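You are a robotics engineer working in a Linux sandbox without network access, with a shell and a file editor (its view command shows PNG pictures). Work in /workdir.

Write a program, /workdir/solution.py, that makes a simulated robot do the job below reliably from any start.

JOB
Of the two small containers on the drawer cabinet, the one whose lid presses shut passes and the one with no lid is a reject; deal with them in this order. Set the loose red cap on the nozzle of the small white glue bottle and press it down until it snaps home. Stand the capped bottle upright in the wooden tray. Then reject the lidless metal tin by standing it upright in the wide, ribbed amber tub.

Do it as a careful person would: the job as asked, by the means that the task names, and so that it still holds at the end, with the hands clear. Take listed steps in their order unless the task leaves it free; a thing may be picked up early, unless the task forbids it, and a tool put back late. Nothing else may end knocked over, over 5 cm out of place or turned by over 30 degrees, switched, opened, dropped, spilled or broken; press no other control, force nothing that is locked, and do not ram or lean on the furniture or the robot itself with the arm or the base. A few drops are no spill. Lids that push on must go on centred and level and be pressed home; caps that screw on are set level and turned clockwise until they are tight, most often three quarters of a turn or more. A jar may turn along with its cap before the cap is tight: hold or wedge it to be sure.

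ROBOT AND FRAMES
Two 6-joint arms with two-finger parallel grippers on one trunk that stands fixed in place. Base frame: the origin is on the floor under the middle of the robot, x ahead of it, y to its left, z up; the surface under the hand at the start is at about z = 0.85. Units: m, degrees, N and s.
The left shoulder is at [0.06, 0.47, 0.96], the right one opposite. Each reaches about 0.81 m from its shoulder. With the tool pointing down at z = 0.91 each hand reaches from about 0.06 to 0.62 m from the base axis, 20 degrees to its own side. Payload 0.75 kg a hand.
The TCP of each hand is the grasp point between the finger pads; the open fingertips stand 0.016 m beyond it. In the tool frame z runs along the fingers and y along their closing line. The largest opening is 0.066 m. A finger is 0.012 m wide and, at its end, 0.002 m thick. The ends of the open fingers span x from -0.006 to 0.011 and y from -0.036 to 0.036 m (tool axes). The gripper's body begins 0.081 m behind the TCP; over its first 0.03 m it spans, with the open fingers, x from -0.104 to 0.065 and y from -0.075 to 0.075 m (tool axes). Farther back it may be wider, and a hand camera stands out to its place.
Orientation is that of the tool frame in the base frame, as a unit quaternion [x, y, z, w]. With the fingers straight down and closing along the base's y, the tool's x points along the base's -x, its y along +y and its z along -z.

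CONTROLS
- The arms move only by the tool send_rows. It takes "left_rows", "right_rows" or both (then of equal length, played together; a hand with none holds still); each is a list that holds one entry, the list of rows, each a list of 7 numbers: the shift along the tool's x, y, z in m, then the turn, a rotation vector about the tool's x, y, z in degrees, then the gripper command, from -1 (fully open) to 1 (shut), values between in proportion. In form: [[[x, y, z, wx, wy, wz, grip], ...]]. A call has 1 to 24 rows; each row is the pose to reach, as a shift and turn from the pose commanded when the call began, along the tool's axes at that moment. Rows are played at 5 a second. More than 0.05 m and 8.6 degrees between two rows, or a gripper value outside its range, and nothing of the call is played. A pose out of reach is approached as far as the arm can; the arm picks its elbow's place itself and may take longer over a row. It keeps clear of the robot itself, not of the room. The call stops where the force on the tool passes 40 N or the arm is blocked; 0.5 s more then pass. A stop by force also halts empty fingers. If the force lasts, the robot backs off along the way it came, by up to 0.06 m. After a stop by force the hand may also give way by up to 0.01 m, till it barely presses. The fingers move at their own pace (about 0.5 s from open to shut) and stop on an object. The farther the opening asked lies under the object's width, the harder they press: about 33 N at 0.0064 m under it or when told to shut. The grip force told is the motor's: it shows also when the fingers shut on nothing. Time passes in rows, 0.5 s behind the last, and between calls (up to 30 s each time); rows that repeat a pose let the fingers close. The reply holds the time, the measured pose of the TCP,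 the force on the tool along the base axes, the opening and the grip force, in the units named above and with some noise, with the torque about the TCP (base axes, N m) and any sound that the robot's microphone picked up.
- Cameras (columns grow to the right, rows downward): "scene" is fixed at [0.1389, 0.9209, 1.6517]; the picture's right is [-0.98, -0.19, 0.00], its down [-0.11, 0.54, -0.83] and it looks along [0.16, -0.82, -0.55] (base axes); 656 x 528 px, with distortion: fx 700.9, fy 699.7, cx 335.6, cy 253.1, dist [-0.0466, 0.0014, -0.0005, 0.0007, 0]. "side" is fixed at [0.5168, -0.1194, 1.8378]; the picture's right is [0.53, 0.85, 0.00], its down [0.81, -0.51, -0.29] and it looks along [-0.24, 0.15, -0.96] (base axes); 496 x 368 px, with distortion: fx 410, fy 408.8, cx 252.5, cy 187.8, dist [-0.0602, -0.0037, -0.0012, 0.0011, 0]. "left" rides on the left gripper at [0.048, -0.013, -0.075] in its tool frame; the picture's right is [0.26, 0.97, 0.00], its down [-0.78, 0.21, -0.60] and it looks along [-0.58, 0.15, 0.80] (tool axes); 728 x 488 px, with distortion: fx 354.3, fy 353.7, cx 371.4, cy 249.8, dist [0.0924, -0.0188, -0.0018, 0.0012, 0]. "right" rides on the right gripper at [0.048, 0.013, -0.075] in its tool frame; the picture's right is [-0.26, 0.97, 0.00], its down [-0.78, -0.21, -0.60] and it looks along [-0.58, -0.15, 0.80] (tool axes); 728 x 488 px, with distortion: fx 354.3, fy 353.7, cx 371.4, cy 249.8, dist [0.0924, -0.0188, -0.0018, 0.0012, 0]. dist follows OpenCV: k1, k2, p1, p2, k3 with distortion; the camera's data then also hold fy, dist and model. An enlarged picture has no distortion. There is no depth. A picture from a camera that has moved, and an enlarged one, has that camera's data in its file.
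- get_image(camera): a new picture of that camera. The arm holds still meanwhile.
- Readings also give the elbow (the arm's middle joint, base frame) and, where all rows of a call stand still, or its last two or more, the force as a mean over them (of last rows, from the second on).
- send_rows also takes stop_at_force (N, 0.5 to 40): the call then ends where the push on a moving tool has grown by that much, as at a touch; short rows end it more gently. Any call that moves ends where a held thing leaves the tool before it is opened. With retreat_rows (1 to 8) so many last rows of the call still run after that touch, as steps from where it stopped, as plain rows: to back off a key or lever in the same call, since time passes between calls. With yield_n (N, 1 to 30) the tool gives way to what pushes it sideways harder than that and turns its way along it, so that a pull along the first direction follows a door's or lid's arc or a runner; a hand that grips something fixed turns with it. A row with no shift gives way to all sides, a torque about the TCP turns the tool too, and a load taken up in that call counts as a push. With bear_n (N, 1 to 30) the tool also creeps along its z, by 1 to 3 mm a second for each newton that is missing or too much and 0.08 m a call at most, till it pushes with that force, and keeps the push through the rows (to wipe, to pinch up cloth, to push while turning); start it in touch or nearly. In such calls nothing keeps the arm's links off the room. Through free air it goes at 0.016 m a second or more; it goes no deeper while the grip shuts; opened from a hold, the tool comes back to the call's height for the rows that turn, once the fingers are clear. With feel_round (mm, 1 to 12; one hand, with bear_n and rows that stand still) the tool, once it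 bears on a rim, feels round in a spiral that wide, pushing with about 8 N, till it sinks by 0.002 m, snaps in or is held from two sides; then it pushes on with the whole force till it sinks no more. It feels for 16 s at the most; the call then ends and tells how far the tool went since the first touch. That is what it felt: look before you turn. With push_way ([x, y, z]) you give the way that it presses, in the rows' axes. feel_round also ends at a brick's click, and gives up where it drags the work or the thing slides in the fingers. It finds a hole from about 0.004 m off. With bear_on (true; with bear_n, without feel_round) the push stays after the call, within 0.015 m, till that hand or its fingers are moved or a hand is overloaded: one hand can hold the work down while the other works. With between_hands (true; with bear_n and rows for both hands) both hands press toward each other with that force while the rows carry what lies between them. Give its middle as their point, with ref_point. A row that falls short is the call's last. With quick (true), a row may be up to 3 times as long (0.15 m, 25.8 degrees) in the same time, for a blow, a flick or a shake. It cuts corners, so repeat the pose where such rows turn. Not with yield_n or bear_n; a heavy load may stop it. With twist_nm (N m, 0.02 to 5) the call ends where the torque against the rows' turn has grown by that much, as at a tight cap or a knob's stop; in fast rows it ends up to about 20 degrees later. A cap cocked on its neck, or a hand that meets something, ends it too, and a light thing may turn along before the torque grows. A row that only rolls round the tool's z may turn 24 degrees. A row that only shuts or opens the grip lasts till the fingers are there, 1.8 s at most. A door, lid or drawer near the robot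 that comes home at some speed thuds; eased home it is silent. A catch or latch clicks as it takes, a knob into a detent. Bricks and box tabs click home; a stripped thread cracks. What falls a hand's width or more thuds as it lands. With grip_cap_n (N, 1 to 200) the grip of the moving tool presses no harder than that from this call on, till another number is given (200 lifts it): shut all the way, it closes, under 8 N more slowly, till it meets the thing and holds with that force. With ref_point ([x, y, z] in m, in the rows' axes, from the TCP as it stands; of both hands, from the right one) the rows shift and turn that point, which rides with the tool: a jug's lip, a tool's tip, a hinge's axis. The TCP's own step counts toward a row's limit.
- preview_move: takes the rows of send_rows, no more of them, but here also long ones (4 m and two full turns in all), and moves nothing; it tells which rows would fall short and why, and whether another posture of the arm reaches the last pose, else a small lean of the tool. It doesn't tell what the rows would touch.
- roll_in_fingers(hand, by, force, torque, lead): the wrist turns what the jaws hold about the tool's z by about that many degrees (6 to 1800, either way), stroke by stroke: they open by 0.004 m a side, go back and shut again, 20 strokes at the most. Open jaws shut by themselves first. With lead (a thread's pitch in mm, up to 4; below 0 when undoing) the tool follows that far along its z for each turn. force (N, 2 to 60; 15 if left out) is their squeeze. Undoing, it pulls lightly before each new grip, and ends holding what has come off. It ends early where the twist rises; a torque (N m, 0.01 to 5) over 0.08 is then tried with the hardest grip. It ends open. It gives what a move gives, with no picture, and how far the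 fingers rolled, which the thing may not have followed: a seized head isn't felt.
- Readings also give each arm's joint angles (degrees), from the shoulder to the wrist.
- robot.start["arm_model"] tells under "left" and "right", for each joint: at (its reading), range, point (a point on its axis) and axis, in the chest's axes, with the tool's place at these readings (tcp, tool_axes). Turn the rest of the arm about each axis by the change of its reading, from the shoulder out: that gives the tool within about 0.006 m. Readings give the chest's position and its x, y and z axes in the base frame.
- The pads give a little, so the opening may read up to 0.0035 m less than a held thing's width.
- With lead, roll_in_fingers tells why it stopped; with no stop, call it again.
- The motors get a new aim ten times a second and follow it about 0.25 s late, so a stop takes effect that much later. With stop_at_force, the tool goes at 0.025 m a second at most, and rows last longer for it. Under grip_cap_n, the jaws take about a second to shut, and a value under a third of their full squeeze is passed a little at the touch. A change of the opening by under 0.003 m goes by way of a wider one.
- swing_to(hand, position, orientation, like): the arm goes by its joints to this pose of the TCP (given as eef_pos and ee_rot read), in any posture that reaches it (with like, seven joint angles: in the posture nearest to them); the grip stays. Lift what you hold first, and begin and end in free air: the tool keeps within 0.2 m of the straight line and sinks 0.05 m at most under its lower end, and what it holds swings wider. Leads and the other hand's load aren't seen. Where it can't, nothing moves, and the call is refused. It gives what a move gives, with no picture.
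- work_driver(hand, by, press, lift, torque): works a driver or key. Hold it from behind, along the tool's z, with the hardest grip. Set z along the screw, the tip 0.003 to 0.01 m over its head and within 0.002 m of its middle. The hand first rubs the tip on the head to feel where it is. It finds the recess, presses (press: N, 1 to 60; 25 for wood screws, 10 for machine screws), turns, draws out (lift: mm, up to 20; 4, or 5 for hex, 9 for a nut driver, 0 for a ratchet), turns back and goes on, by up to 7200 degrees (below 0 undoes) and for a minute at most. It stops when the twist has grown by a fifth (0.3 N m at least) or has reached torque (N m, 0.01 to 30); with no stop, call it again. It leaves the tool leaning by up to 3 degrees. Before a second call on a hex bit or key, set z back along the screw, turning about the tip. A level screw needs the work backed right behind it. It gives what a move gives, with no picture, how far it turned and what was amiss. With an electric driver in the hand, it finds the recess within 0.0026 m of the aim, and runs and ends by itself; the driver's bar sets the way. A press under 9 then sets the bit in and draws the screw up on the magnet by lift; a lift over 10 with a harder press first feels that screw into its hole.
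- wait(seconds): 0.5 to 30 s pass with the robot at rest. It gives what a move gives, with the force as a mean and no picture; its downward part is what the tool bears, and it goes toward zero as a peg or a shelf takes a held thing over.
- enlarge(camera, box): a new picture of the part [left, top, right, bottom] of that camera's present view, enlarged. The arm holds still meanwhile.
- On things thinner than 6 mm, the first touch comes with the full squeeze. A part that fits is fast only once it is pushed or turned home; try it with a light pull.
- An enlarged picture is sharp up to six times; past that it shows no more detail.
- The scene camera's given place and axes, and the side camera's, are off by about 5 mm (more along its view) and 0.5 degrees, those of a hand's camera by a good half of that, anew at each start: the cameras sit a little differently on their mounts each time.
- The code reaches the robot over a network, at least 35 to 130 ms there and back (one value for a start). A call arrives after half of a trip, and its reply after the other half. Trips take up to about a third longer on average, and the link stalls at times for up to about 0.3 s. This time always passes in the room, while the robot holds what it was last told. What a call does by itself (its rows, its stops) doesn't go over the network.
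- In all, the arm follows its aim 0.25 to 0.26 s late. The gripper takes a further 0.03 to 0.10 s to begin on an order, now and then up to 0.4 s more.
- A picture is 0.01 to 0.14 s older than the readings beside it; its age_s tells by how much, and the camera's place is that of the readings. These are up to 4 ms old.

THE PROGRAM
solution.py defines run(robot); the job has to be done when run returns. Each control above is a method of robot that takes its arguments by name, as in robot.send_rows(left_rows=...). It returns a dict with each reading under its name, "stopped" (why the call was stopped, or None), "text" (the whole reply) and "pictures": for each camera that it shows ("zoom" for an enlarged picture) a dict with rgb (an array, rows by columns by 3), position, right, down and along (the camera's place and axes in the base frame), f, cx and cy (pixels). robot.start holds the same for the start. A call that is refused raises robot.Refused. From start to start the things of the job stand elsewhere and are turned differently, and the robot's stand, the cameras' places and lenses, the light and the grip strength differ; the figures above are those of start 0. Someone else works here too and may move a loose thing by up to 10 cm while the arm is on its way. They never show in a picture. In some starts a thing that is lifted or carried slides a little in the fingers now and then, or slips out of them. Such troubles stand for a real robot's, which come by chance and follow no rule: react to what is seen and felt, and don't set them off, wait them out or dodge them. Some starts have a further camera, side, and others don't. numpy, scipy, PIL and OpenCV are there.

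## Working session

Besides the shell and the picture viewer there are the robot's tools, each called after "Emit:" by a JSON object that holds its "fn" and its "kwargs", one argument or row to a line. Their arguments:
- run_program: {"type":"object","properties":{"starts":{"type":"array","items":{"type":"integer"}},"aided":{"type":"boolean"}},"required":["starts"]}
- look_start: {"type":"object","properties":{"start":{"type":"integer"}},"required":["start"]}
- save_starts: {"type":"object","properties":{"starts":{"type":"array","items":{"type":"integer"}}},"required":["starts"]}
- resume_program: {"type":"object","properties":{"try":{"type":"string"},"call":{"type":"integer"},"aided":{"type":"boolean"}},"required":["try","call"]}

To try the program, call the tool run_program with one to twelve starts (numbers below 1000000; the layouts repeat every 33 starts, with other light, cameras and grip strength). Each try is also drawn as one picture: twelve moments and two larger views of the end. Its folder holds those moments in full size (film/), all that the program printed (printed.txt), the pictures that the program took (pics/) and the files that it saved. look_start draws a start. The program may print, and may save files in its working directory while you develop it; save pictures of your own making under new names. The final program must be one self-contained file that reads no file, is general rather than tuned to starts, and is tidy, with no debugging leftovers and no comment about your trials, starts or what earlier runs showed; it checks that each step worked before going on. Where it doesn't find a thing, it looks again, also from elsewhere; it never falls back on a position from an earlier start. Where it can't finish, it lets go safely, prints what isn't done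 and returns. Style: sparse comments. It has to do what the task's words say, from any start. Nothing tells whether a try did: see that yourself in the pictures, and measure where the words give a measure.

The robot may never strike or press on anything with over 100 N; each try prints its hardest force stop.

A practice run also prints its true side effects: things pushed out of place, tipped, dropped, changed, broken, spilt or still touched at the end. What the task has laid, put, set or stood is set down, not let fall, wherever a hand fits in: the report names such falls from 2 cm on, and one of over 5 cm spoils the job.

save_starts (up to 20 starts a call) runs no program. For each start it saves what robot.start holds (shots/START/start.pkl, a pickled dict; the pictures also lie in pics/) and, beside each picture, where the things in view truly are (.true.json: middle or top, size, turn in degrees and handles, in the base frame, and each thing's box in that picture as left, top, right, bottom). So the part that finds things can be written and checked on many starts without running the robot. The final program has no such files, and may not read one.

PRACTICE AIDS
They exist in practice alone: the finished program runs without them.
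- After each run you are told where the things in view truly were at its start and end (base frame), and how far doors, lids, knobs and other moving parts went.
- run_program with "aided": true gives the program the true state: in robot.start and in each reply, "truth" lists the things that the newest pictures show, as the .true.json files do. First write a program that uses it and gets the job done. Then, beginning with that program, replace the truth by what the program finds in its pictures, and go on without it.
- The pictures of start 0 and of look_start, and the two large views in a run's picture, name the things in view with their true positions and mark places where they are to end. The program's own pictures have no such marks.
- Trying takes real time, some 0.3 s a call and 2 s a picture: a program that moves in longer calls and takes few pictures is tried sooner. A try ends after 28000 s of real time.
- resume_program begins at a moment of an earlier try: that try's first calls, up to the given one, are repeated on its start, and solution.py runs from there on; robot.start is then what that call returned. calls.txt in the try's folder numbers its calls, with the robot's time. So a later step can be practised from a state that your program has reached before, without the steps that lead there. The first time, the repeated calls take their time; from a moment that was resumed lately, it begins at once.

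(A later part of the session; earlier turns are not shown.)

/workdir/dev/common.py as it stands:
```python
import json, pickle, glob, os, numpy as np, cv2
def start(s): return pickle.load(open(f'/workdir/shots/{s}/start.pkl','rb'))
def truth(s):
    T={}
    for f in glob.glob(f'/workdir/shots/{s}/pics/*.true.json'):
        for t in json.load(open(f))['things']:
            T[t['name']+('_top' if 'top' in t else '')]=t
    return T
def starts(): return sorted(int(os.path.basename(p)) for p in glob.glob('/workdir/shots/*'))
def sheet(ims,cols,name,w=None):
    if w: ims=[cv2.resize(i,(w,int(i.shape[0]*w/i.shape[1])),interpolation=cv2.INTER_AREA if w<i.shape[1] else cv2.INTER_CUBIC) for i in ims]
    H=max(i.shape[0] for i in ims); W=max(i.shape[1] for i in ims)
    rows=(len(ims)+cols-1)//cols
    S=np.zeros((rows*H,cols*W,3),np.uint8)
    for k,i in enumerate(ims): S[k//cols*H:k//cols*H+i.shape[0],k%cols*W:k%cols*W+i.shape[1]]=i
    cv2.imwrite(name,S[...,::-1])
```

```bash
cd /workdir/dev; python3 -c "
from common import *
S=starts()
for cam in ['scene','side','left','right']:
    for j,g in enumerate([S[:12],S[12:]]):
        ims=[]
        for s in g:
            im=start(s)['pictures'][cam]['rgb'].copy()
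            cv2.putText(im,str(s),(10,30),0,1,(255,255,0),2); ims.append(im)
        sheet(ims,4,f'../v/{cam}{j}.png',w=480)
for s in S:
    d=start(s); print(s,[(c,p['rgb'].shape[:2],p['f']) for c,p in d['pictures'].items()], d['pictures']['side']['position'], d['left_ee_rot'], d['right_ee_rot'])
"
```

```text
0 [('scene', (528, 656), 700.9), ('right', (488, 728), 354.3), ('left', (488, 728), 354.3), ('side', (368, 496), 410.0)] [ 0.5168 -0.1194  1.8378] [0.001, 1.0, 0.006, -0.003] [0.0, 1.0, -0.004, -0.002]
1 [('scene', (528, 656), 700.9), ('right', (488, 728), 354.3), ('left', (488, 728), 354.3), ('side', (368, 496), 465.1)] [ 0.5875 -0.2264  1.8394] [0.001, 1.0, 0.005, -0.003] [0.0, 1.0, -0.005, -0.003]
2 [('scene', (528, 656), 637.5), ('right', (488, 728), 354.3), ('left', (488, 728), 354.3), ('side', (368, 496), 365.9)] [ 0.4282 -0.2632  1.8347] [0.0, 1.0, 0.005, -0.003] [-0.001, 1.0, -0.003, -0.003]
3 [('scene', (528, 656), 616.3), ('right', (488, 728), 354.3), ('left', (488, 728), 354.3), ('side', (368, 496), 426.0)] [ 0.2458 -0.1389  1.8494] [0.0, 1.0, 0.004, -0.004] [-0.001, 1.0, -0.005, -0.003]
4 [('scene', (528, 656), 700.9), ('right', (488, 728), 354.3), ('left', (488, 728), 354.3), ('side', (368, 496), 467.8)] [ 0.5461 -0.2857  2.2346] [-0.001, 1.0, 0.004, -0.002] [-0.001, 1.0, -0.004, -0.004]
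5 [('scene', (528, 656), 700.9), ('right', (488, 728), 354.3), ('left', (488, 728), 354.3), ('side', (368, 496), 467.8)] [0.4105 0.3726 2.1195] [0.0, 1.0, 0.006, -0.003] [-0.001, 1.0, -0.004, -0.003]
6 [('scene', (528, 656), 700.9), ('right', (488, 728), 354.3), ('left', (488, 728), 354.3), ('side', (368, 496), 413.3)] [0.6413 0.0064 1.8311] [0.001, 1.0, 0.003, -0.003] [0.0, 1.0, -0.006, -0.002]
7 [('scene', (528, 656), 700.9), ('right', (488, 728), 354.3), ('left', (488, 728), 354.3), ('side', (368, 496), 457.9)] [ 0.1474 -0.1652  1.9464] [0.001, 1.0, 0.004, -0.004] [0.0, 1.0, 0.013, -0.012]
8 [('scene', (528, 656), 618.6), ('right', (488, 728), 354.3), ('left', (488, 728), 354.3), ('side', (368, 496), 467.8)] [0.6147 0.2719 2.1192] [0.0, 1.0, 0.007, -0.003] [-0.001, 1.0, -0.004, -0.003]
9 [('scene', (528, 656), 669.5), ('right', (488, 728), 354.3), ('left', (488, 728), 354.3), ('side', (368, 496), 376.2)] [ 0.5049 -0.2119  1.8448] [0.001, 1.0, 0.003, -0.004] [-0.001, 1.0, -0.005, -0.002]
10 [('scene', (528, 656), 670.0), ('right', (488, 728), 354.3), ('left', (488, 728), 354.3), ('side', (368, 496), 414.7)] [ 0.2169 -0.158   1.8689] [0.001, 1.0, 0.003, -0.003] [0.0, 1.0, -0.005, -0.002]
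11 [('scene', (528, 656), 549.1), ('right', (488, 728), 354.3), ('left', (488, 728), 354.3), ('side', (368, 496), 394.8)] [ 0.458  -0.1254  1.848 ] [0.001, 1.0, 0.005, -0.004] [-0.001, 1.0, -0.005, -0.003]
12 [('scene', (528, 656), 700.9), ('right', (488, 728), 354.3), ('left', (488, 728), 354.3), ('side', (368, 496), 467.8)] [0.5204 0.1557 1.8606] [0.0, 1.0, 0.006, -0.003] [-0.001, 1.0, -0.004, -0.003]
13 [('scene', (528, 656), 620.8), ('right', (488, 728), 354.3), ('left', (488, 728), 354.3), ('side', (368, 496), 467.8)] [ 0.1653 -0.1481  1.8615] [0.0, 1.0, 0.004, -0.003] [-0.001, 1.0, -0.005, -0.003]
14 [('scene', (528, 656), 607.0), ('right', (488, 728), 354.3), ('left', (488, 728), 354.3), ('side', (368, 496), 425.9)] [ 0.5311 -0.0482  1.867 ] [0.001, 1.0, 0.004, -0.003] [0.0, 1.0, -0.004, -0.003]
15 [('scene', (528, 656), 652.8), ('right', (488, 728), 354.3), ('left', (488, 728), 354.3), ('side', (368, 496), 467.8)] [ 0.4738 -0.0165  2.2079] [0.001, 1.0, 0.005, -0.003] [-0.001, 1.0, -0.005, -0.003]
16 [('scene', (528, 656), 614.2), ('right', (488, 728), 354.3), ('left', (488, 728), 354.3), ('side', (368, 496), 419.2)] [0.5836 0.2374 1.8374] [0.001, 1.0, 0.006, -0.003] [-0.001, 1.0, -0.004, -0.003]
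17 [('scene', (528, 656), 625.1), ('right', (488, 728), 354.3), ('left', (488, 728), 354.3), ('side', (368, 496), 413.1)] [ 0.5126 -0.2469  1.8395] [0.001, 1.0, 0.004, -0.003] [-0.001, 1.0, -0.004, -0.003]
18 [('scene', (528, 656), 625.1), ('right', (488, 728), 354.3), ('left', (488, 728), 354.3), ('side', (368, 496), 386.0)] [ 0.5839 -0.3334  1.8439] [0.0, 1.0, 0.005, -0.002] [0.0, 1.0, -0.004, -0.003]
19 [('scene', (528, 656), 670.9), ('right', (488, 728), 354.3), ('left', (488, 728), 354.3), ('side', (368, 496), 421.5)] [0.5095 0.1882 1.8573] [0.001, 1.0, 0.005, -0.003] [-0.001, 1.0, -0.006, -0.004]
20 [('scene', (528, 656), 621.5), ('right', (488, 728), 354.3), ('left', (488, 728), 354.3), ('side', (368, 496), 454.6)] [ 0.4087 -0.2582  1.844 ] [0.0, 1.0, 0.005, -0.002] [-0.001, 1.0, -0.004, -0.003]
21 [('scene', (528, 656), 700.9), ('right', (488, 728), 354.3), ('left', (488, 728), 354.3), ('side', (368, 496), 467.8)] [ 0.4575 -0.4229  2.1827] [-0.001, 1.0, 0.005, -0.002] [-0.001, 1.0, -0.004, -0.003]
22 [('scene', (528, 656), 700.9), ('right', (488, 728), 354.3), ('left', (488, 728), 354.3), ('side', (368, 496), 361.0)] [ 0.47   -0.2157  1.9   ] [0.001, 1.0, 0.006, -0.003] [-0.001, 1.0, -0.004, -0.004]
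```

View /workdir/v/scene0.png

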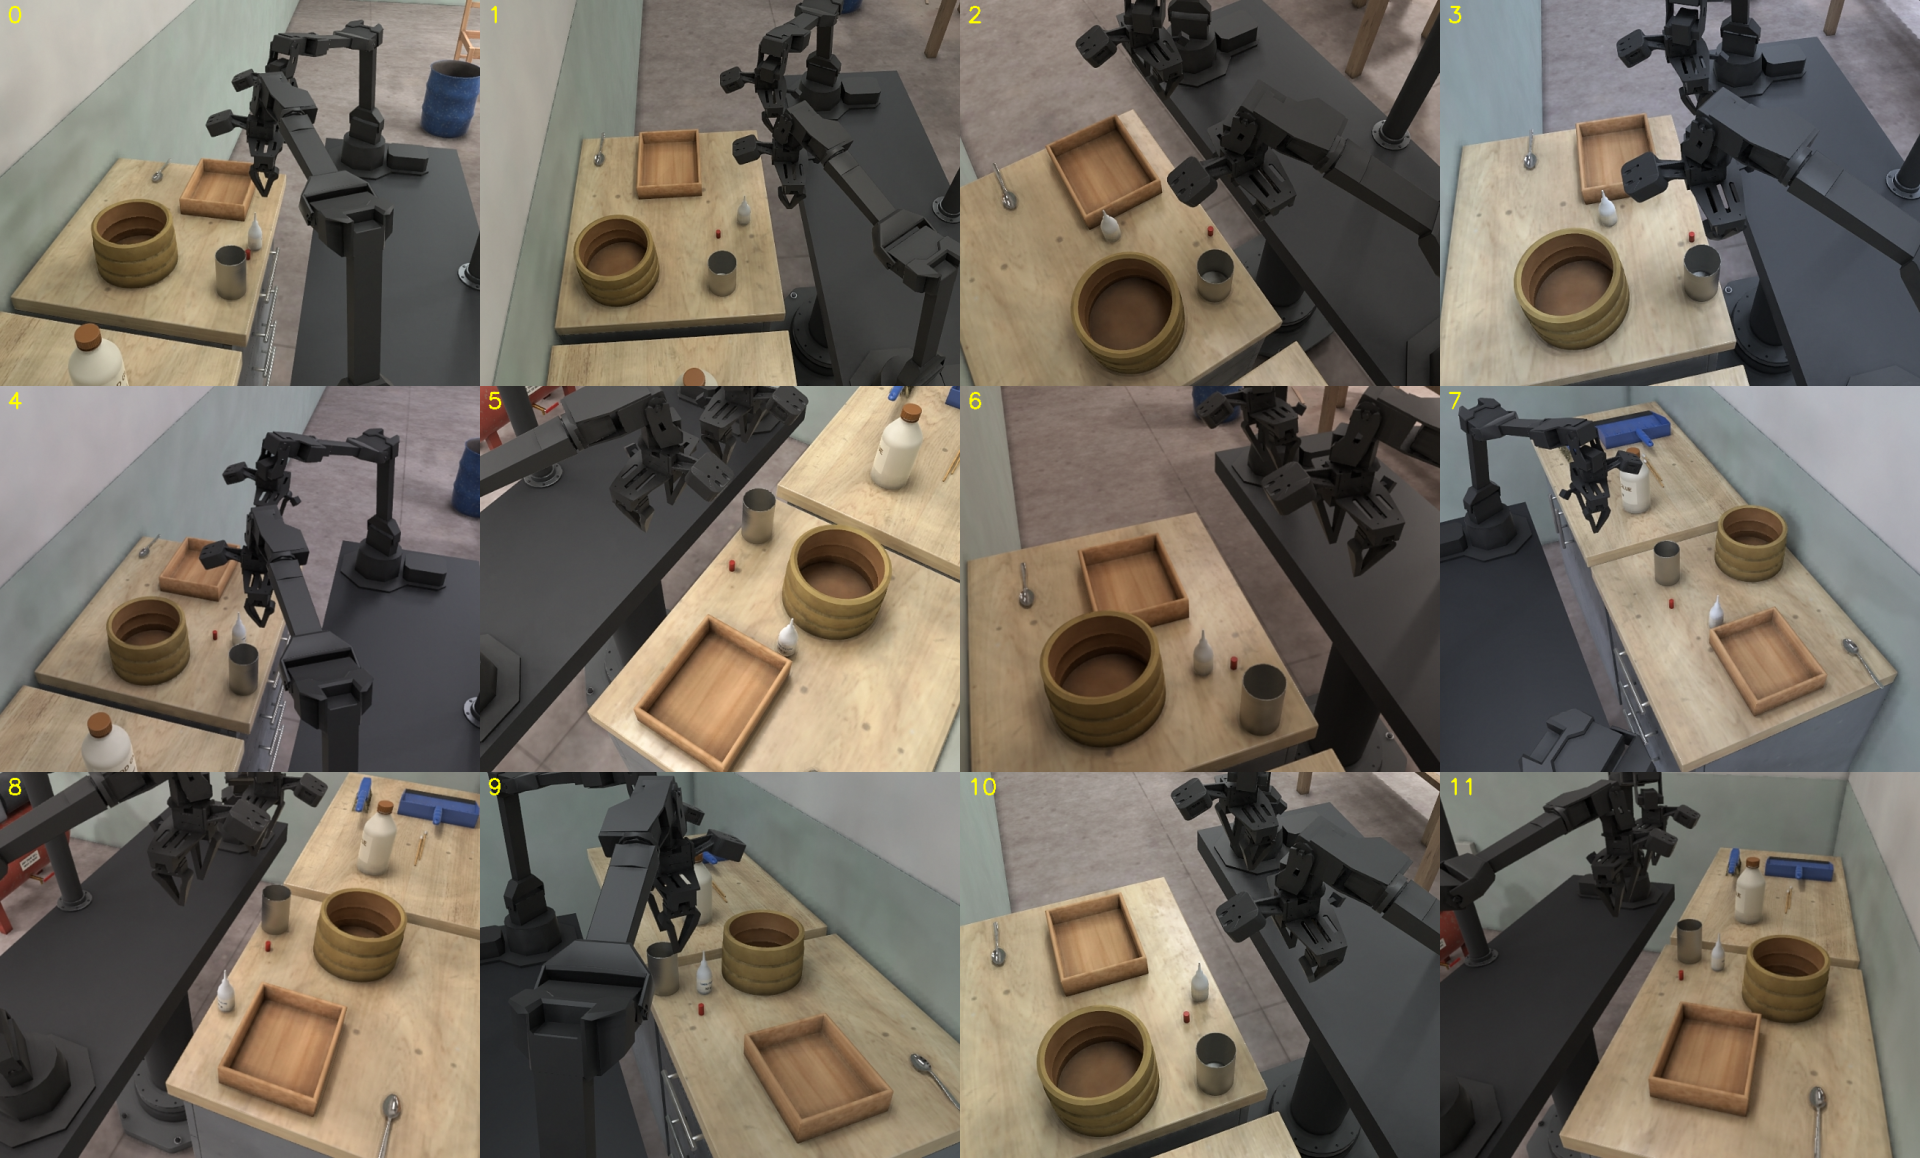

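View /workdir/v/left0.png

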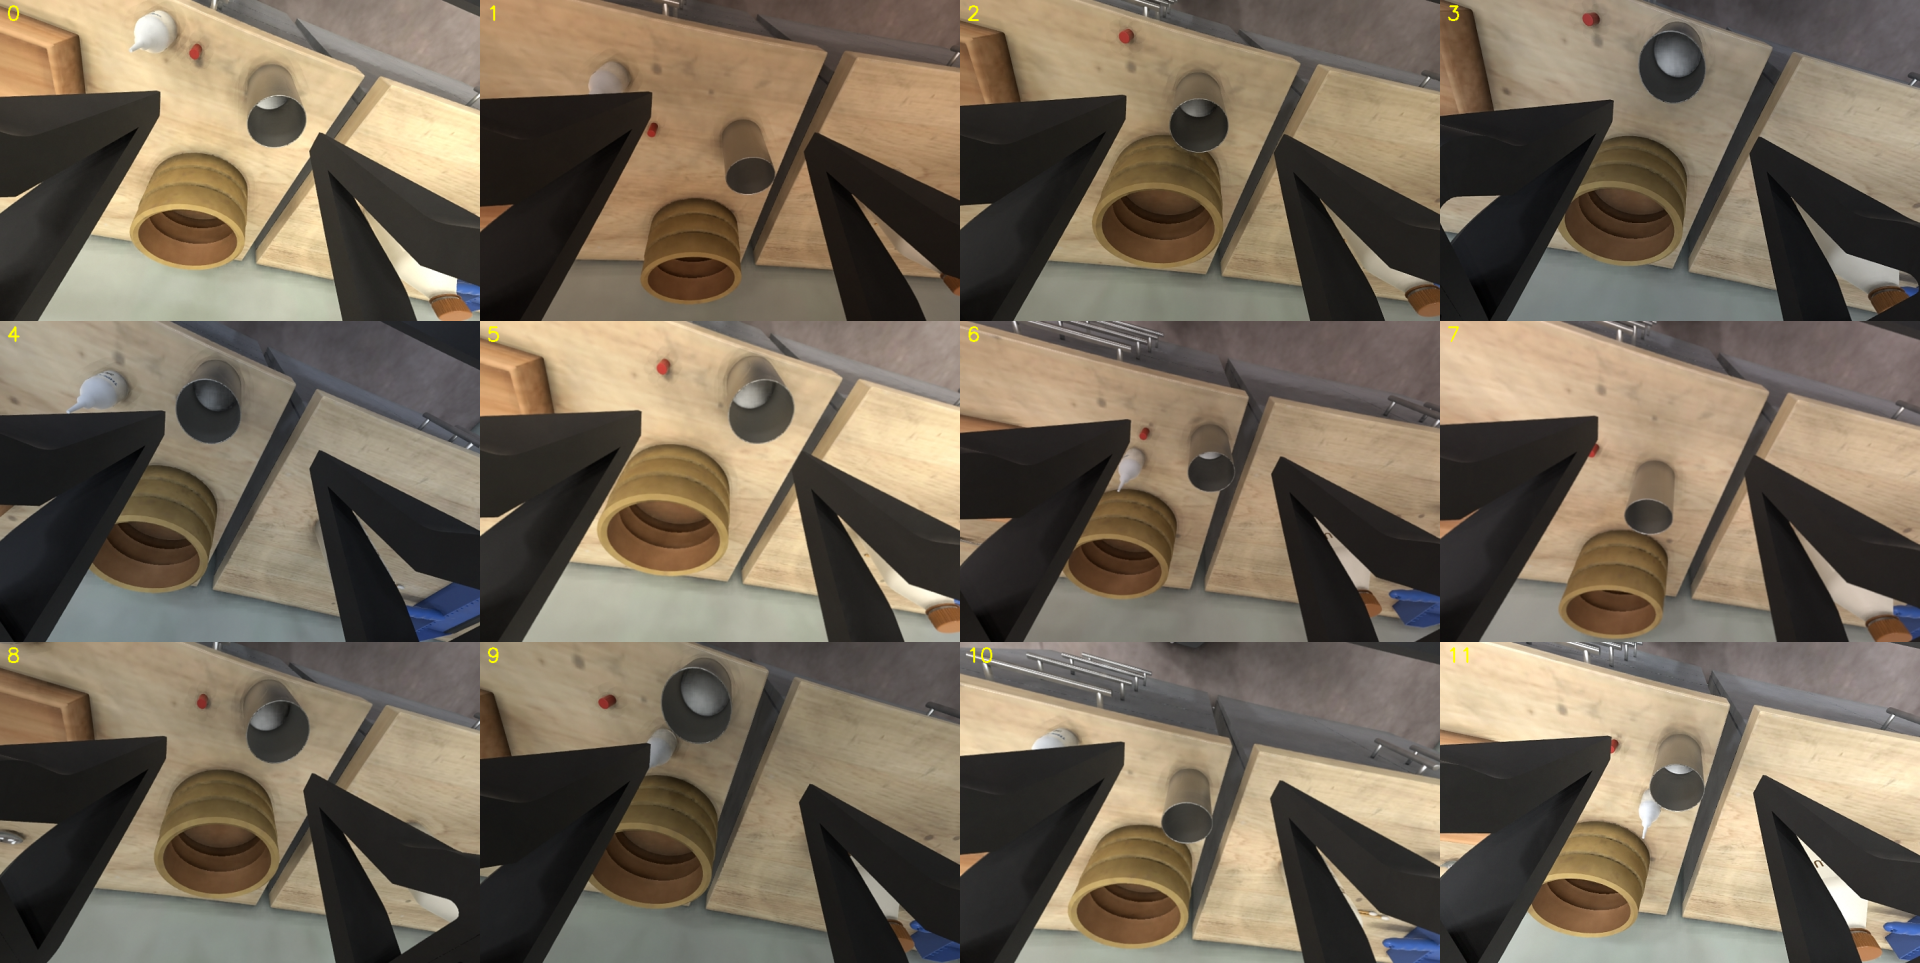

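```bash
cd /workdir; cat > solution.py <<'E'
import numpy as np, os, sys, time, pickle
from scipy.spatial.transform import Rotation as Rot
def run(robot):
    print(os.getcwd(), os.listdir('.'), os.path.exists('/workdir/dev/common.py'), [a for a in dir(robot) if not a.startswith('_')])
    print(robot.start['truth'])
    t=time.time()
    r=robot.enlarge(camera='left',box=[180,0,330,100]); print(time.time()-t, {k:(v if k!='pictures' else {c:{a:(b.shape if a=='rgb' else b) for a,b in p.items()} for c,p in v.items()}) for k,v in r.items() if k not in('truth',)})
    r=robot.enlarge(camera='right',box=[500,30,650,130])
    r=robot.enlarge(camera='scene',box=[280,280,400,420]); print({c:{a:(b.shape if a=='rgb' else b) for a,b in p.items()} for c,p in r['pictures'].items()})
    r=robot.enlarge(camera='scene',box=[320,285,380,365]); print({c:{a:(b.shape if a=='rgb' else b) for a,b in p.items()} for c,p in r['pictures'].items()})
    t=time.time()
    r=robot.send_rows(left_rows=[[[0,0,0.02,0,0,0,-1]]]); print(time.time()-t, r['text'], list(r['pictures']), list(r))
    r=robot.wait(seconds=1); print(r['text'])
    r=robot.preview_move(left_rows=[[[-0.4,0,0.1,0,0,0,-1]]]); print(r)
    r=robot.get_image(camera='left'); print(r['text'], r.get('truth'))
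E
```

```text
(no output)
```

Emit:
{"fn": "run_program", "kwargs": {
  "starts": [0],
  "aided": true
}}

```text
start 0: the program ran to its end; ended at 3 s after 8 calls; force stops 0; side effects: none; picture: runs/003_start0/film.png
truly, at the start (base frame, m): labelled thin-glue bottle middle [0.306, 0.008, 0.902], turned -41.0 degrees; wooden tray top [0.435, -0.19, 0.858], turned 88.0 degrees; swab tin middle [0.33, 0.156, 0.9], turned 150.0 degrees; wax tub top [0.562, 0.107, 0.862], turned 56.0 degrees; nozzle cap middle [0.315, 0.05, 0.862], turned 90.0 degrees; wooden tray middle [0.435, -0.19, 0.875], turned 90.0 degrees; amber glue tub middle [0.562, 0.107, 0.907], turned 56.0 degrees; lid middle [0.48, 0.47, 1.033], turned -100.0 degrees; top abrasives cabinet drawer middle [0.471, -0.03, 0.719], slid to 0.0 (shut 0.0, open 0.385)
truly, at the end (base frame, m): labelled thin-glue bottle middle [0.306, 0.008, 0.902], turned -41.0 degrees; wooden tray top [0.435, -0.19, 0.858], turned 88.0 degrees; swab tin middle [0.33, 0.156, 0.9], turned 150.0 degrees; wax tub top [0.562, 0.107, 0.862], turned 56.0 degrees; nozzle cap middle [0.315, 0.05, 0.862], turned 90.0 degrees; wooden tray middle [0.435, -0.19, 0.875], turned 90.0 degrees; amber glue tub middle [0.562, 0.107, 0.907], turned 56.0 degrees; lid middle [0.48, 0.47, 1.033], turned -100.0 degrees; top abrasives cabinet drawer middle [0.471, -0.03, 0.719], slid to 0.0 (shut 0.0, open 0.385)
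truly, parts that move: top abrasives cabinet drawer slides from 0 (shut) to 385 (open) mm: 0 at the start, 0 to 0 on the way, 0 at the end
 the last pose from here)', 'truth': [{'name': 'labelled thin-glue bottle', 'centre': [0.306, 0.008, 0.902], 'size': [0.033, 0.033, 0.104], 'yaw': -41.0, 'tilt': 0, 'foot_top_z': [0.85, 0.954]}, {'name': 'wooden tray', 'top': [0.435, -0.19, 0.858], 'size': [0.19, 0.15], 'yaw': 88.0}, {'name': 'swab tin', 'centre': [0.33, 0.156, 0.9], 'size': [0.064, 0.064, 0.1], 'yaw': 150.0, 'tilt': 0, 'foot_top_z': [0.85, 0.95]}, {'name': 'wax tub', 'top': [0.562, 0.107, 0.862], 'size': [0.12, 0.12], 'yaw': 56.0}, {'name': 'nozzle cap', 'centre': [0.315, 0.05, 0.862], 'size': [0.012, 0.012, 0.024], 'yaw': 90.0, 'tilt': 0, 'foot_top_z': [0.85, 0.874]}, {'name': 'wooden tray', 'centre': [0.435, -0.19, 0.875], 'size': [0.21, 0.17, 0.05], 'yaw': 90.0, 'tilt': 0, 'foot_top_z': [0.85, 0.9]}, {'name': 'amber glue tub', 'centre': [0.562, 0.107, 0.907], 'size': [0.184, 0.184, 0.115], 'yaw': 56.0, 'tilt': 0, 'foot_top_z': [0.85, 0.965]}, {'name': 'lid', 'centre': [0.48, 0.47, 1.033], 'size': [0.038, 0.038, 0.016], 'yaw': -100.0, 'tilt': 0, 'foot_top_z': [1.025, 1.041]}, {'name': 'top abrasives cabinet drawer', 'centre': [0.471, -0.03, 0.719], 'handles': [[0.267, -0.03, 0.736]], 'moves': 'slides', 'axis': [-1.0, 0.0, 0.0], 'now': 0.0, 'shut_open': [0.0, 0.385]}], 'pictures': {}}
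taken [{'name': 'labelled thin-glue bottle', 'centre': [0.306, 0.008, 0.902], 'size': [0.033, 0.033, 0.104], 'yaw': -41.0, 'tilt': 0, 'foot_top_z': [0.85, 0.954]}, {'name': 'wooden tray', 'top': [0.435, -0.19, 0.858], 'size': [0.19, 0.15], 'yaw': 88.0}, {'name': 'swab tin', 'centre': [0.33, 0.156, 0.9], 'size': [0.064, 0.064, 0.1], 'yaw': 150.0, 'tilt': 0, 'foot_top_z': [0.85, 0.95]}, {'name': 'wax tub', 'top': [0.562, 0.107, 0.862], 'size': [0.12, 0.12], 'yaw': 56.0}, {'name': 'nozzle cap', 'centre': [0.315, 0.05, 0.862], 'size': [0.012, 0.012, 0.024], 'yaw': 90.0, 'tilt': 0, 'foot_top_z': [0.85, 0.874]}, {'name': 'wooden tray', 'centre': [0.435, -0.19, 0.875], 'size': [0.21, 0.17, 0.05], 'yaw': 90.0, 'tilt': 0, 'foot_top_z': [0.85, 0.9]}, {'name': 'amber glue tub', 'centre': [0.562, 0.107, 0.907], 'size': [0.184, 0.184, 0.115], 'yaw': 56.0, 'tilt': 0, 'foot_top_z': [0.85, 0.965]}, {'name': 'lid', 'centre': [0.48, 0.47, 1.033], 'size': [0.038, 0.038, 0.016], 'yaw': -100.0, 'tilt': 0, 'foot_top_z': [1.025, 1.041]}, {'name': 'top abrasives cabinet drawer', 'centre': [0.471, -0.03, 0.719], 'handles': [[0.267, -0.03, 0.736]], 'moves': 'slides', 'axis': [-1.0, 0.0, 0.0], 'now': 0.0, 'shut_open': [0.0, 0.385]}]
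```

```bash
cd /workdir; ls -R runs/003_start0; cat runs/003_start0/calls.txt; sed -e "s/'truth': \[.*\]}\]//" runs/003_start0/printed.txt | grep -v "^\[{" | cut -c1-1200
```

```text
runs/003_start0:
calls.txt
film
film.png
pics
printed.txt
solution.py

runs/003_start0/film:
00_0s.png
01_0s.png
02_0s.png
03_0s.png
04_0s.png
05_0s.png
06_3s.png
07_3s.png
08_3s.png
09_3s.png
10_3s.png
11_3s.png

runs/003_start0/pics:
000_left.json
000_left.png
000_right.json
000_right.png
000_scene.json
000_scene.png
000_side.json
000_side.png
001_zoom.json
001_zoom.png
002_zoom.json
002_zoom.png
003_zoom.json
003_zoom.png
004_zoom.json
004_zoom.png
008_left.json
008_left.png
1 0.2 s enlarge
2 0.3 s enlarge
3 0.4 s enlarge
4 0.6 s enlarge
5 1.4 s send_rows
6 3.0 s wait
7 3.1 s preview_move
8 3.2 s get_image
/workdir/runs/003_start0 ['.link', 'solution.py', 'printed.txt', 'pics'] True ['Refused', 'start']
1.9711134433746338 {'stopped': None, 'text': '5.03 times; it has an f, cx and cy of its own', '5.03 times; it has an f, cx and cy of its own': '', 'pictures': {'zoom': {'position': array([0.2239, 0.0924, 1.1796]), 'right': array([-0.2526,  0.9675,  0.0134]), 'down': array([0.7808, 0.1956, 0.5933]), 'along': array([ 0.5714,  0.1603, -0.8049]), 'f': 1781.8, 'cx': 928.9, 'cy': 1209.0, 'age_s': 0.034, 'rgb': (485, 728, 3)}}}
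{'zoom': {'position': array([0.1389, 0.9209, 1.6517]), 'right': array([-0.9813, -0.1926,  0.    ]), 'down': array([-0.1067,  0.5434, -0.8326]), 'along': array([ 0.1604, -0.8171, -0.5538]), 'f': 2625.1, 'cx': 311.6, 'cy': -101.0, 'age_s': 0.043, 'rgb': (527, 656, 3)}}
{'zoom': {'position': array([0.1389, 0.9209, 1.6517]), 'right': array([-0.9813, -0.1926,  0.    ]), 'down': array([-0.1067,  0.5434, -0.8326]), 'along': array([ 0.1604, -0.8171, -0.5538]), 'f': 4603.8, 'cx': 233.2, 'cy': -209.9, 'age_s': 0.106, 'rgb': (527, 656, 3)}}
1.090343952178955 clock: 1.4
left_eef_pos: [0.2714, 0.104, 1.0806]
left_ee_rot: [0.0, 1.0, 0.012, -0.007]
left_force: [9.8, -16.4, 8.8]
left_wrist_torque: [0.25, 0.21, 0.0]
left_gripper_width: 0.0661
left_finger_force: 0.1
left_joint angles: [60.0, 14.2, 0.0, 67.3, 0.0, 100.1, 59.9]
left_elbow: [0.1259, 0.3568, 1.2347]
right_eef_pos: [0.2648, -0.1175, 1.1053]
right_ee_rot: [0.0, 1.0, -0.004, -0.002]
right_force: [4.1, 5.8, 6.1]
right_wrist_torque: [-0.3, 0.25, 0.05]
right_gripper_width: 0.0662
right_finger_force: 0.0
right_joint angles: [59.8, 11.0, 0.0, 67.1, 0.0, 102.4, 59.8]
right_elbow: [0.1191, -0.3699, 1.2417]
left joints allow a turn about the tool's z of: [230.0, -110.0]
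chest position: [-0.0001, -0.0001, 0.96]
chest axes: [[1.0, 0.0, 0.0], [0.0, 1.0, 0.0], [0.0, 0.0, 1.0]] [] ['stopped', 'text', 'clock', 'left_eef_pos', 'left_ee_rot', 'left_force', 'left_wrist_torque', 'left_gripper_width', 'left_finger_force', 'left_joint angles', 'left_elbow', 'right_eef_pos', 'right_ee_rot', 'right_force', 'right_wrist_torque', 'right_gripper_width', 'right_finger_force', 'right_joint angles', 'right_elbow', "left joints allow a turn about the tool's z of", 'chest position', 'chest axes', 'truth', 'pictures']
clock: 3.0
left_eef_pos: [0.271, 0.1045, 1.0786]
left_ee_rot: [0.001, 1.0, 0.013, -0.008]
left_force: [10.1, -15.7, 8.9]
left_mean force: [9.89, -16.44, 9.11]
left_wrist_torque: [0.26, 0.29, 0.02]
left_gripper_width: 0.0661
left_finger_force: 0.0
left_joint angles: [60.0, 14.2, 0.0, 67.8, 0.0, 99.8, 59.9]
left_elbow: [0.1259, 0.3568, 1.2347]
right_eef_pos: [0.2647, -0.1176, 1.1052]
right_ee_rot: [0.0, 1.0, -0.004, -0.002]
right_force: [2.7, 4.8, 4.6]
right_mean force: [3.79, 5.4, 5.04]
right_wrist_torque: [-0.28, 0.26, 0.01]
right_gripper_width: 0.0662
right_finger_force: 0.1
right_joint angles: [59.8, 11.0, 0.0, 67.1, 0.0, 102.4, 59.8]
right_elbow: [0.1191, -0.3699, 1.2417]
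chest position: [-0.0001, -0.0001, 0.96]
chest axes: [[1.0, 0.0, 0.0], [0.0, 1.0, 0.0], [0.0, 0.0, 1.0]]
{'stopped': None, 'text': 'left hand would fall short: row 1 (row 1: the arm is stretched; short by 0.225 m and 0.0 degrees; no clear posture reaches the last pose from here)', 'left hand would fall short': 'row 1 (row 1: the arm is stretched; short by 0.225 m and 0.0 degrees; no clear posture reaches the last pose from here)', , 'pictures': {}}
taken [{'name': 'labelled thin-glue bottle', 'centre': [0.306, 0.008, 0.902], 'size': [0.033, 0.033, 0.104], 'yaw': -41.0, 'tilt': 0, 'foot_top_z': [0.85, 0.954]}, {'name': 'wooden tray', 'top': [0.435, -0.19, 0.858], 'size': [0.19, 0.15], 'yaw': 88.0}, {'name': 'swab tin', 'centre': [0.33, 0.156, 0.9], 'size': [0.064, 0.064, 0.1], 'yaw': 150.0, 'tilt': 0, 'foot_top_z': [0.85, 0.95]}, {'name': 'wax tub', 'top': [0.562, 0.107, 0.862], 'size': [0.12, 0.12], 'yaw': 56.0}, {'name': 'nozzle cap', 'centre': [0.315, 0.05, 0.862], 'size': [0.012, 0.012, 0.024], 'yaw': 90.0, 'tilt': 0, 'foot_top_z': [0.85, 0.874]}, {'name': 'wooden tray', 'centre': [0.435, -0.19, 0.875], 'size': [0.21, 0.17, 0.05], 'yaw': 90.0, 'tilt': 0, 'foot_top_z': [0.85, 0.9]}, {'name': 'amber glue tub', 'centre': [0.562, 0.107, 0.907], 'size': [0.184, 0.184, 0.115], 'yaw': 56.0, 'tilt': 0, 'foot_top_z': [0.85, 0.965]}, {'name': 'lid', 'centre': [0.48, 0.47, 1.033], 'size': [0.038, 0.038, 0.016], 'yaw': -100.0, 'tilt': 0, 'foot_top_z': [1.025, 1.041]}, {'name': 'top abrasives cabinet drawer', 'centre': [0.471, -0.03, 0.719], 'handles': [[0.267, -0.03, 0.736]], 'moves': 'slides', 'axis': [-1.0, 0.0, 0.0], 'now': 0.0, 's
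```

```bash
cd /workdir/dev; python3 -c "
from common import *
ims=[cv2.imread(f'../runs/003_start0/pics/00{i}_zoom.png')[...,::-1] for i in (1,2,3,4)]
sheet(ims,2,'../v/a.png')"
```

```text
(no output)
```

View /workdir/v/a.png

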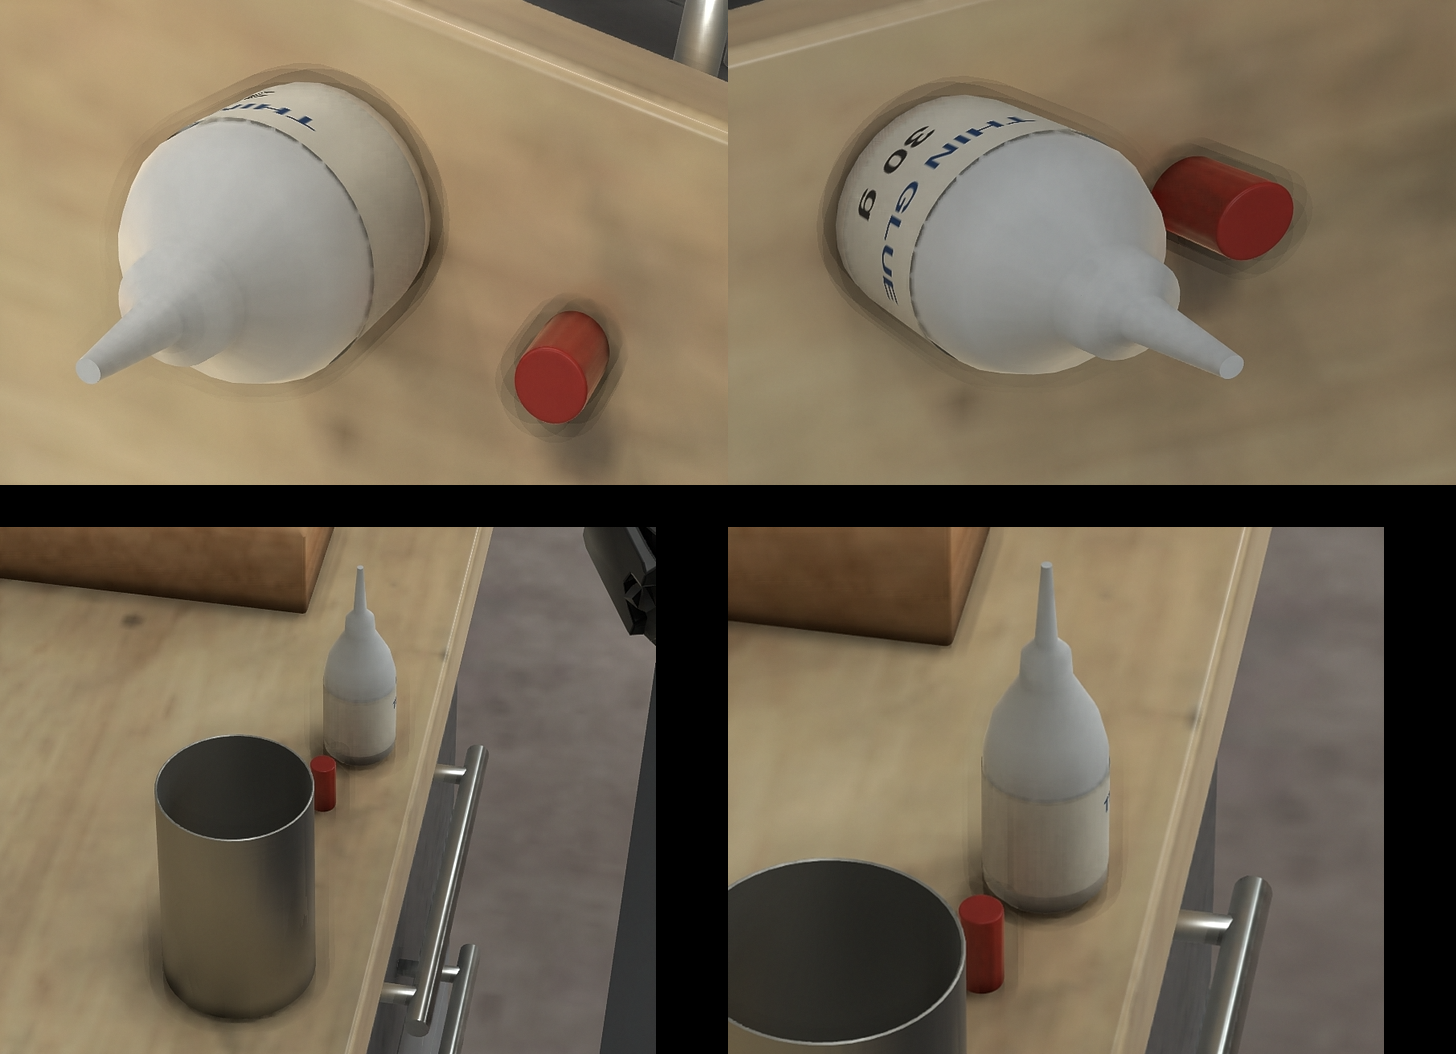

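```bash
cd /workdir; cat > dev/kin.py <<'E'
import numpy as np, pickle, time
from scipy.spatial.transform import Rotation as Rot
SIGN={'left':-1,'right':1}
def rz(a): c,s=np.cos(a),np.sin(a); return np.array([[c,-s,0],[s,c,0],[0,0,1]])
def ry(a): c,s=np.cos(a),np.sin(a); return np.array([[c,0,s],[0,1,0],[-s,0,c]])
def rx(a): c,s=np.cos(a),np.sin(a); return np.array([[1,0,0],[0,c,-s],[0,s,c]])
UP=np.array([0.05955,0,0.3]); FORE=0.3; TOOL=0.1997
def shoulder(h): return np.array([0.06,-0.47*SIGN[h],0.96])
def fk(h,q,full=False):
    s=SIGN[h]; q=np.radians(q)
    R=rz(s*q[0])@ry(q[1]); e=shoulder(h)+R@UP
    R=R@ry(q[2]); w=e+R[:,2]*FORE
    R=R@rz(s*q[3])@ry(q[4])@rz(s*q[5])
    p=w+R[:,2]*TOOL
    return (p,R,e,w) if full else (p,R)
def ik(h,p,R):
    s=SIGN[h]; w=p-R[:,2]*TOOL-shoulder(h)
    a=np.arctan2(w[1],w[0]); r=np.hypot(w[0],w[1]); d=np.linalg.norm(w); L=np.linalg.norm(UP)
    if d>L+FORE-1e-4: return None
    b=np.arctan2(r,w[2]); u=b-np.arccos((L*L+d*d-FORE**2)/(2*L*d)); f=b+np.arccos((FORE**2+d*d-L*L)/(2*FORE*d))
    q2=u-np.arctan2(UP[0],UP[2])
    M=(rz(a)@ry(f)).T@R
    q5=np.arccos(np.clip(M[2,2],-1,1)); q4=np.arctan2(M[1,2],M[0,2]); q6=np.arctan2(M[2,1],-M[2,0])
    return np.degrees([s*a,q2,f-q2,s*q4,q5,s*q6])
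def q6of(r,h): return np.array(r[h+'_joint angles'])[[0,1,3,4,5,6]]
def pose(r,h): return np.array(r[h+'_eef_pos']),Rot.from_quat(r[h+'_ee_rot']).as_matrix()
def tool_R(yaw,tilt): return rz(np.radians(yaw))@ry(np.radians(180-tilt))
class Log:
    def __init__(s,robot): s.r=robot; s.log=[('start',{},robot.start,{})]; s.start=robot.start; s.Refused=robot.Refused; s.note={}
    def __getattr__(s,n):
        def f(**k):
            out=getattr(s.r,n)(**k); s.log.append((n,k,out,dict(s.note))); return out
        return f
    def save(s): pickle.dump(s.log,open('log.pkl','wb'))
class Arm:
    def __init__(s,robot,h):
        s.robot=robot; s.h=h; s.r=robot.start; s.p,s.R=pose(s.r,h); s.g=-1
    def rows(s,poses,g=None,**k):
        if g is not None: s.g=g
        rows=[[*map(float,s.R.T@(p-s.p)),*map(float,np.degrees(Rot.from_matrix(s.R.T@R).as_rotvec())),s.g] for p,R in poses]
        s.p,s.R=poses[-1]
        s.robot.note={'h':s.h,'p':s.p,'R':s.R}
        s.r=s.robot.send_rows(**{s.h+'_rows':[rows]},**k)
        if s.r['stopped']: print('STOP',s.r['stopped'])
        return s.r
    def line(s,p,R,hold=0,step=0.03,**k):
        v=Rot.from_matrix(s.R.T@R).as_rotvec(); n=int(max(1,np.ceil(np.linalg.norm(p-s.p)/step),np.ceil(np.degrees(np.linalg.norm(v))/7)))
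        P=[(s.p+(p-s.p)*t,s.R@Rot.from_rotvec(v*t).as_matrix()) for t in np.arange(1,n+1)/n]+[(p,R)]*hold
        for i in range(0,len(P),24): r=s.rows(P[i:i+24],**k)
        return r
    def joints(s,q,**k): return s.line(*fk(s.h,q),**k)
E
cat > solution.py <<'E'
import sys; sys.path.insert(0,'/workdir/dev')
from kin import *
np.set_printoptions(precision=2,suppress=True,linewidth=200)
def run(robot):
    robot=Log(robot)
    try:
        h='right'; a=Arm(robot,h)
        p=np.array([0.38,-0.05,1.03]); R=tool_R(52,35)
        r=robot.swing_to(hand=h,position=p.tolist(),orientation=Rot.from_matrix(R).as_quat().tolist()); print(r['text'])
        a.p,a.R=p,R
        q0=ik(h,p,R); print(q0)
        def show(tag,r,q): print(tag,'cmd-q0',q-q0,'meas-q0',ik(h,*pose(r,h))-q0,np.array(r[h+'_force']),np.array(r[h+'_wrist_torque']),r['clock'])
        show('swing',r,q0)
        show('wait',robot.wait(seconds=2),q0)
        for j in range(6):
            for d in [0.5,1,1.5,2,2.25,2.5,3,2.5,2,1.5,1,0.5,0,-0.5,-1,-2,0]:
                q=q0.copy(); q[j]+=d
                show(j,a.joints(q,hold=2),q)
            show('wait',robot.wait(seconds=3),q)
    finally: robot.save()
E
```

```text
(no output)
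```

Emit:
{"fn": "run_program", "kwargs": {
  "starts": [0]
}}

```text
start 0: the program ran to its end; ended at 151 s after 110 calls; force stops 0; side effects: none; picture: runs/004_start0/film.png
truly, at the start (base frame, m): labelled thin-glue bottle middle [0.306, 0.008, 0.902], turned -41.0 degrees; wooden tray top [0.435, -0.19, 0.858], turned 88.0 degrees; swab tin middle [0.33, 0.156, 0.9], turned 150.0 degrees; wax tub top [0.562, 0.107, 0.862], turned 56.0 degrees; nozzle cap middle [0.315, 0.05, 0.862], turned 90.0 degrees; wooden tray middle [0.435, -0.19, 0.875], turned 90.0 degrees; amber glue tub middle [0.562, 0.107, 0.907], turned 56.0 degrees; lid middle [0.48, 0.47, 1.033], turned -100.0 degrees; top abrasives cabinet drawer middle [0.471, -0.03, 0.719], slid to 0.0 (shut 0.0, open 0.385)
truly, at the end (base frame, m): labelled thin-glue bottle middle [0.306, 0.008, 0.902], turned -41.0 degrees; wooden tray top [0.435, -0.19, 0.858], turned 88.0 degrees; swab tin middle [0.33, 0.156, 0.9], turned 150.0 degrees; wax tub top [0.562, 0.107, 0.862], turned 56.0 degrees; nozzle cap middle [0.315, 0.05, 0.862], turned 90.0 degrees; wooden tray middle [0.435, -0.19, 0.875], turned 90.0 degrees; amber glue tub middle [0.562, 0.107, 0.907], turned 56.0 degrees; top abrasives cabinet drawer middle [0.471, -0.03, 0.719], slid to 0.0 (shut 0.0, open 0.385); teaspoon middle [0.635, -0.28, 0.857], turned 90.0 degrees; lid middle [0.48, 0.47, 1.033], turned -100.0 degrees
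truly, parts that move: top abrasives cabinet drawer slides from 0 (shut) to 385 (open) mm: 0 at the start, 0 to 0 on the way, 0 at the end; second abrasives cabinet drawer slides from 0 (shut) to 385 (open) mm: 0 at the start, 0 to 0 on the way, 0 at the end
.] meas-q0 [ 0.    0.74  0.76 -0.18 -2.17 -0.1 ] [1.9 2.1 2.5] [-0.3   0.32  0.  ] 121.9
4 cmd-q0 [0. 0. 0. 0. 0. 0.] meas-q0 [-0.    0.72  0.75  0.09 -0.39 -0.15] [-2.5 -3.2 -2.6] [ 0.33 -0.16 -0.02] 123.1
wait cmd-q0 [0. 0. 0. 0. 0. 0.] meas-q0 [ 0.07  0.78  0.59 -0.12 -0.21  0.07] [-0.8 -2.4 -1. ] [ 0.27 -0.12  0.01] 126.7
5 cmd-q0 [0.  0.  0.  0.  0.  0.5] meas-q0 [0.02 0.77 0.61 0.05 0.02 0.48] [-2.8 -3.1 -2.9] [ 0.09 -0.19  0.  ] 127.9
5 cmd-q0 [0. 0. 0. 0. 0. 1.] meas-q0 [-0.03  0.78  0.64 -0.07 -0.    0.92] [-0.4 -0.9 -0.3] [-0.04  0.13  0.02] 129.2
5 cmd-q0 [0.  0.  0.  0.  0.  1.5] meas-q0 [ 0.07  0.77  0.62  0.06 -0.25  1.28] [-0.3  0.7 -0.7] [ 0.23 -0.26 -0.01] 130.4
5 cmd-q0 [0. 0. 0. 0. 0. 2.] meas-q0 [-0.02  0.77  0.65  0.05 -0.05  1.77] [2.3 2.3 1.8] [-0.25  0.23  0.04] 131.6
5 cmd-q0 [0.   0.   0.   0.   0.   2.25] meas-q0 [ 0.01  0.8   0.61 -0.31  0.02  2.51] [-0.3 -1.7  0.2] [-0.01  0.12  0.  ] 132.8
5 cmd-q0 [0.  0.  0.  0.  0.  2.5] meas-q0 [ 0.01  0.8   0.61 -0.31  0.02  2.51] [1.6 1.  1.9] [-0.07  0.17  0.03] 134.0
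5 cmd-q0 [0. 0. 0. 0. 0. 3.] meas-q0 [-0.    0.74  0.74  0.2  -0.17  2.53] [-0.3  1.8  0.4] [-0.1  -0.06  0.07] 135.2
5 cmd-q0 [0.  0.  0.  0.  0.  2.5] meas-q0 [-0.01  0.79  0.67  0.24 -0.06  2.61] [0.9 3.  2.6] [-0.22  0.03  0.01] 136.4
5 cmd-q0 [0. 0. 0. 0. 0. 2.] meas-q0 [-0.06  0.77  0.71  0.14 -0.08  2.07] [3.  2.9 2.5] [-0.18  0.26 -0.08] 137.7
5 cmd-q0 [0.  0.  0.  0.  0.  1.5] meas-q0 [-0.02  0.77  0.73  0.01 -0.08  1.53] [1.8 3.4 2. ] [-0.23  0.05  0.02] 138.9
5 cmd-q0 [0. 0. 0. 0. 0. 1.] meas-q0 [-0.02  0.85  0.58 -0.32  0.06  1.32] [-1.7 -2.8 -1.4] [ 0.12  0.05 -0.05] 140.1
5 cmd-q0 [0.  0.  0.  0.  0.  0.5] meas-q0 [ 0.    0.85  0.56 -0.33  0.08  1.34] [-1.3 -2.8 -0.9] [ 0.14  0.03 -0.07] 141.3
5 cmd-q0 [0. 0. 0. 0. 0. 0.] meas-q0 [-0.01  0.84  0.6  -0.3   0.02  0.35] [3.  3.5 2.6] [-0.25  0.22 -0.06] 142.5
5 cmd-q0 [ 0.   0.   0.   0.   0.  -0.5] meas-q0 [ 0.    0.83  0.64 -0.31 -0.02  0.37] [3.1 3.2 2.5] [-0.24  0.17 -0.04] 143.8
5 cmd-q0 [ 0.  0.  0.  0.  0. -1.] meas-q0 [-0.06  0.82  0.67 -0.05 -0.08 -0.89] [-2.  -2.9 -0.9] [-0.08  0.12 -0.07] 145.0
5 cmd-q0 [ 0.  0.  0.  0.  0. -2.] meas-q0 [-0.04  0.83  0.64 -0.1  -0.07 -1.65] [-2.2 -3.7 -0.6] [-0.09  0.13 -0.04] 146.2
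5 cmd-q0 [0. 0. 0. 0. 0. 0.] meas-q0 [-0.01  0.8   0.65  0.09 -0.03 -0.48] [-1.8 -1.9 -2. ] [-0.03 -0.12  0.05] 147.4
wait cmd-q0 [0. 0. 0. 0. 0. 0.] meas-q0 [ 0.01  0.77  0.7   0.   -0.15 -0.42] [-2.4 -2.1 -0.4] [-0.01 -0.09  0.04] 151.0
```

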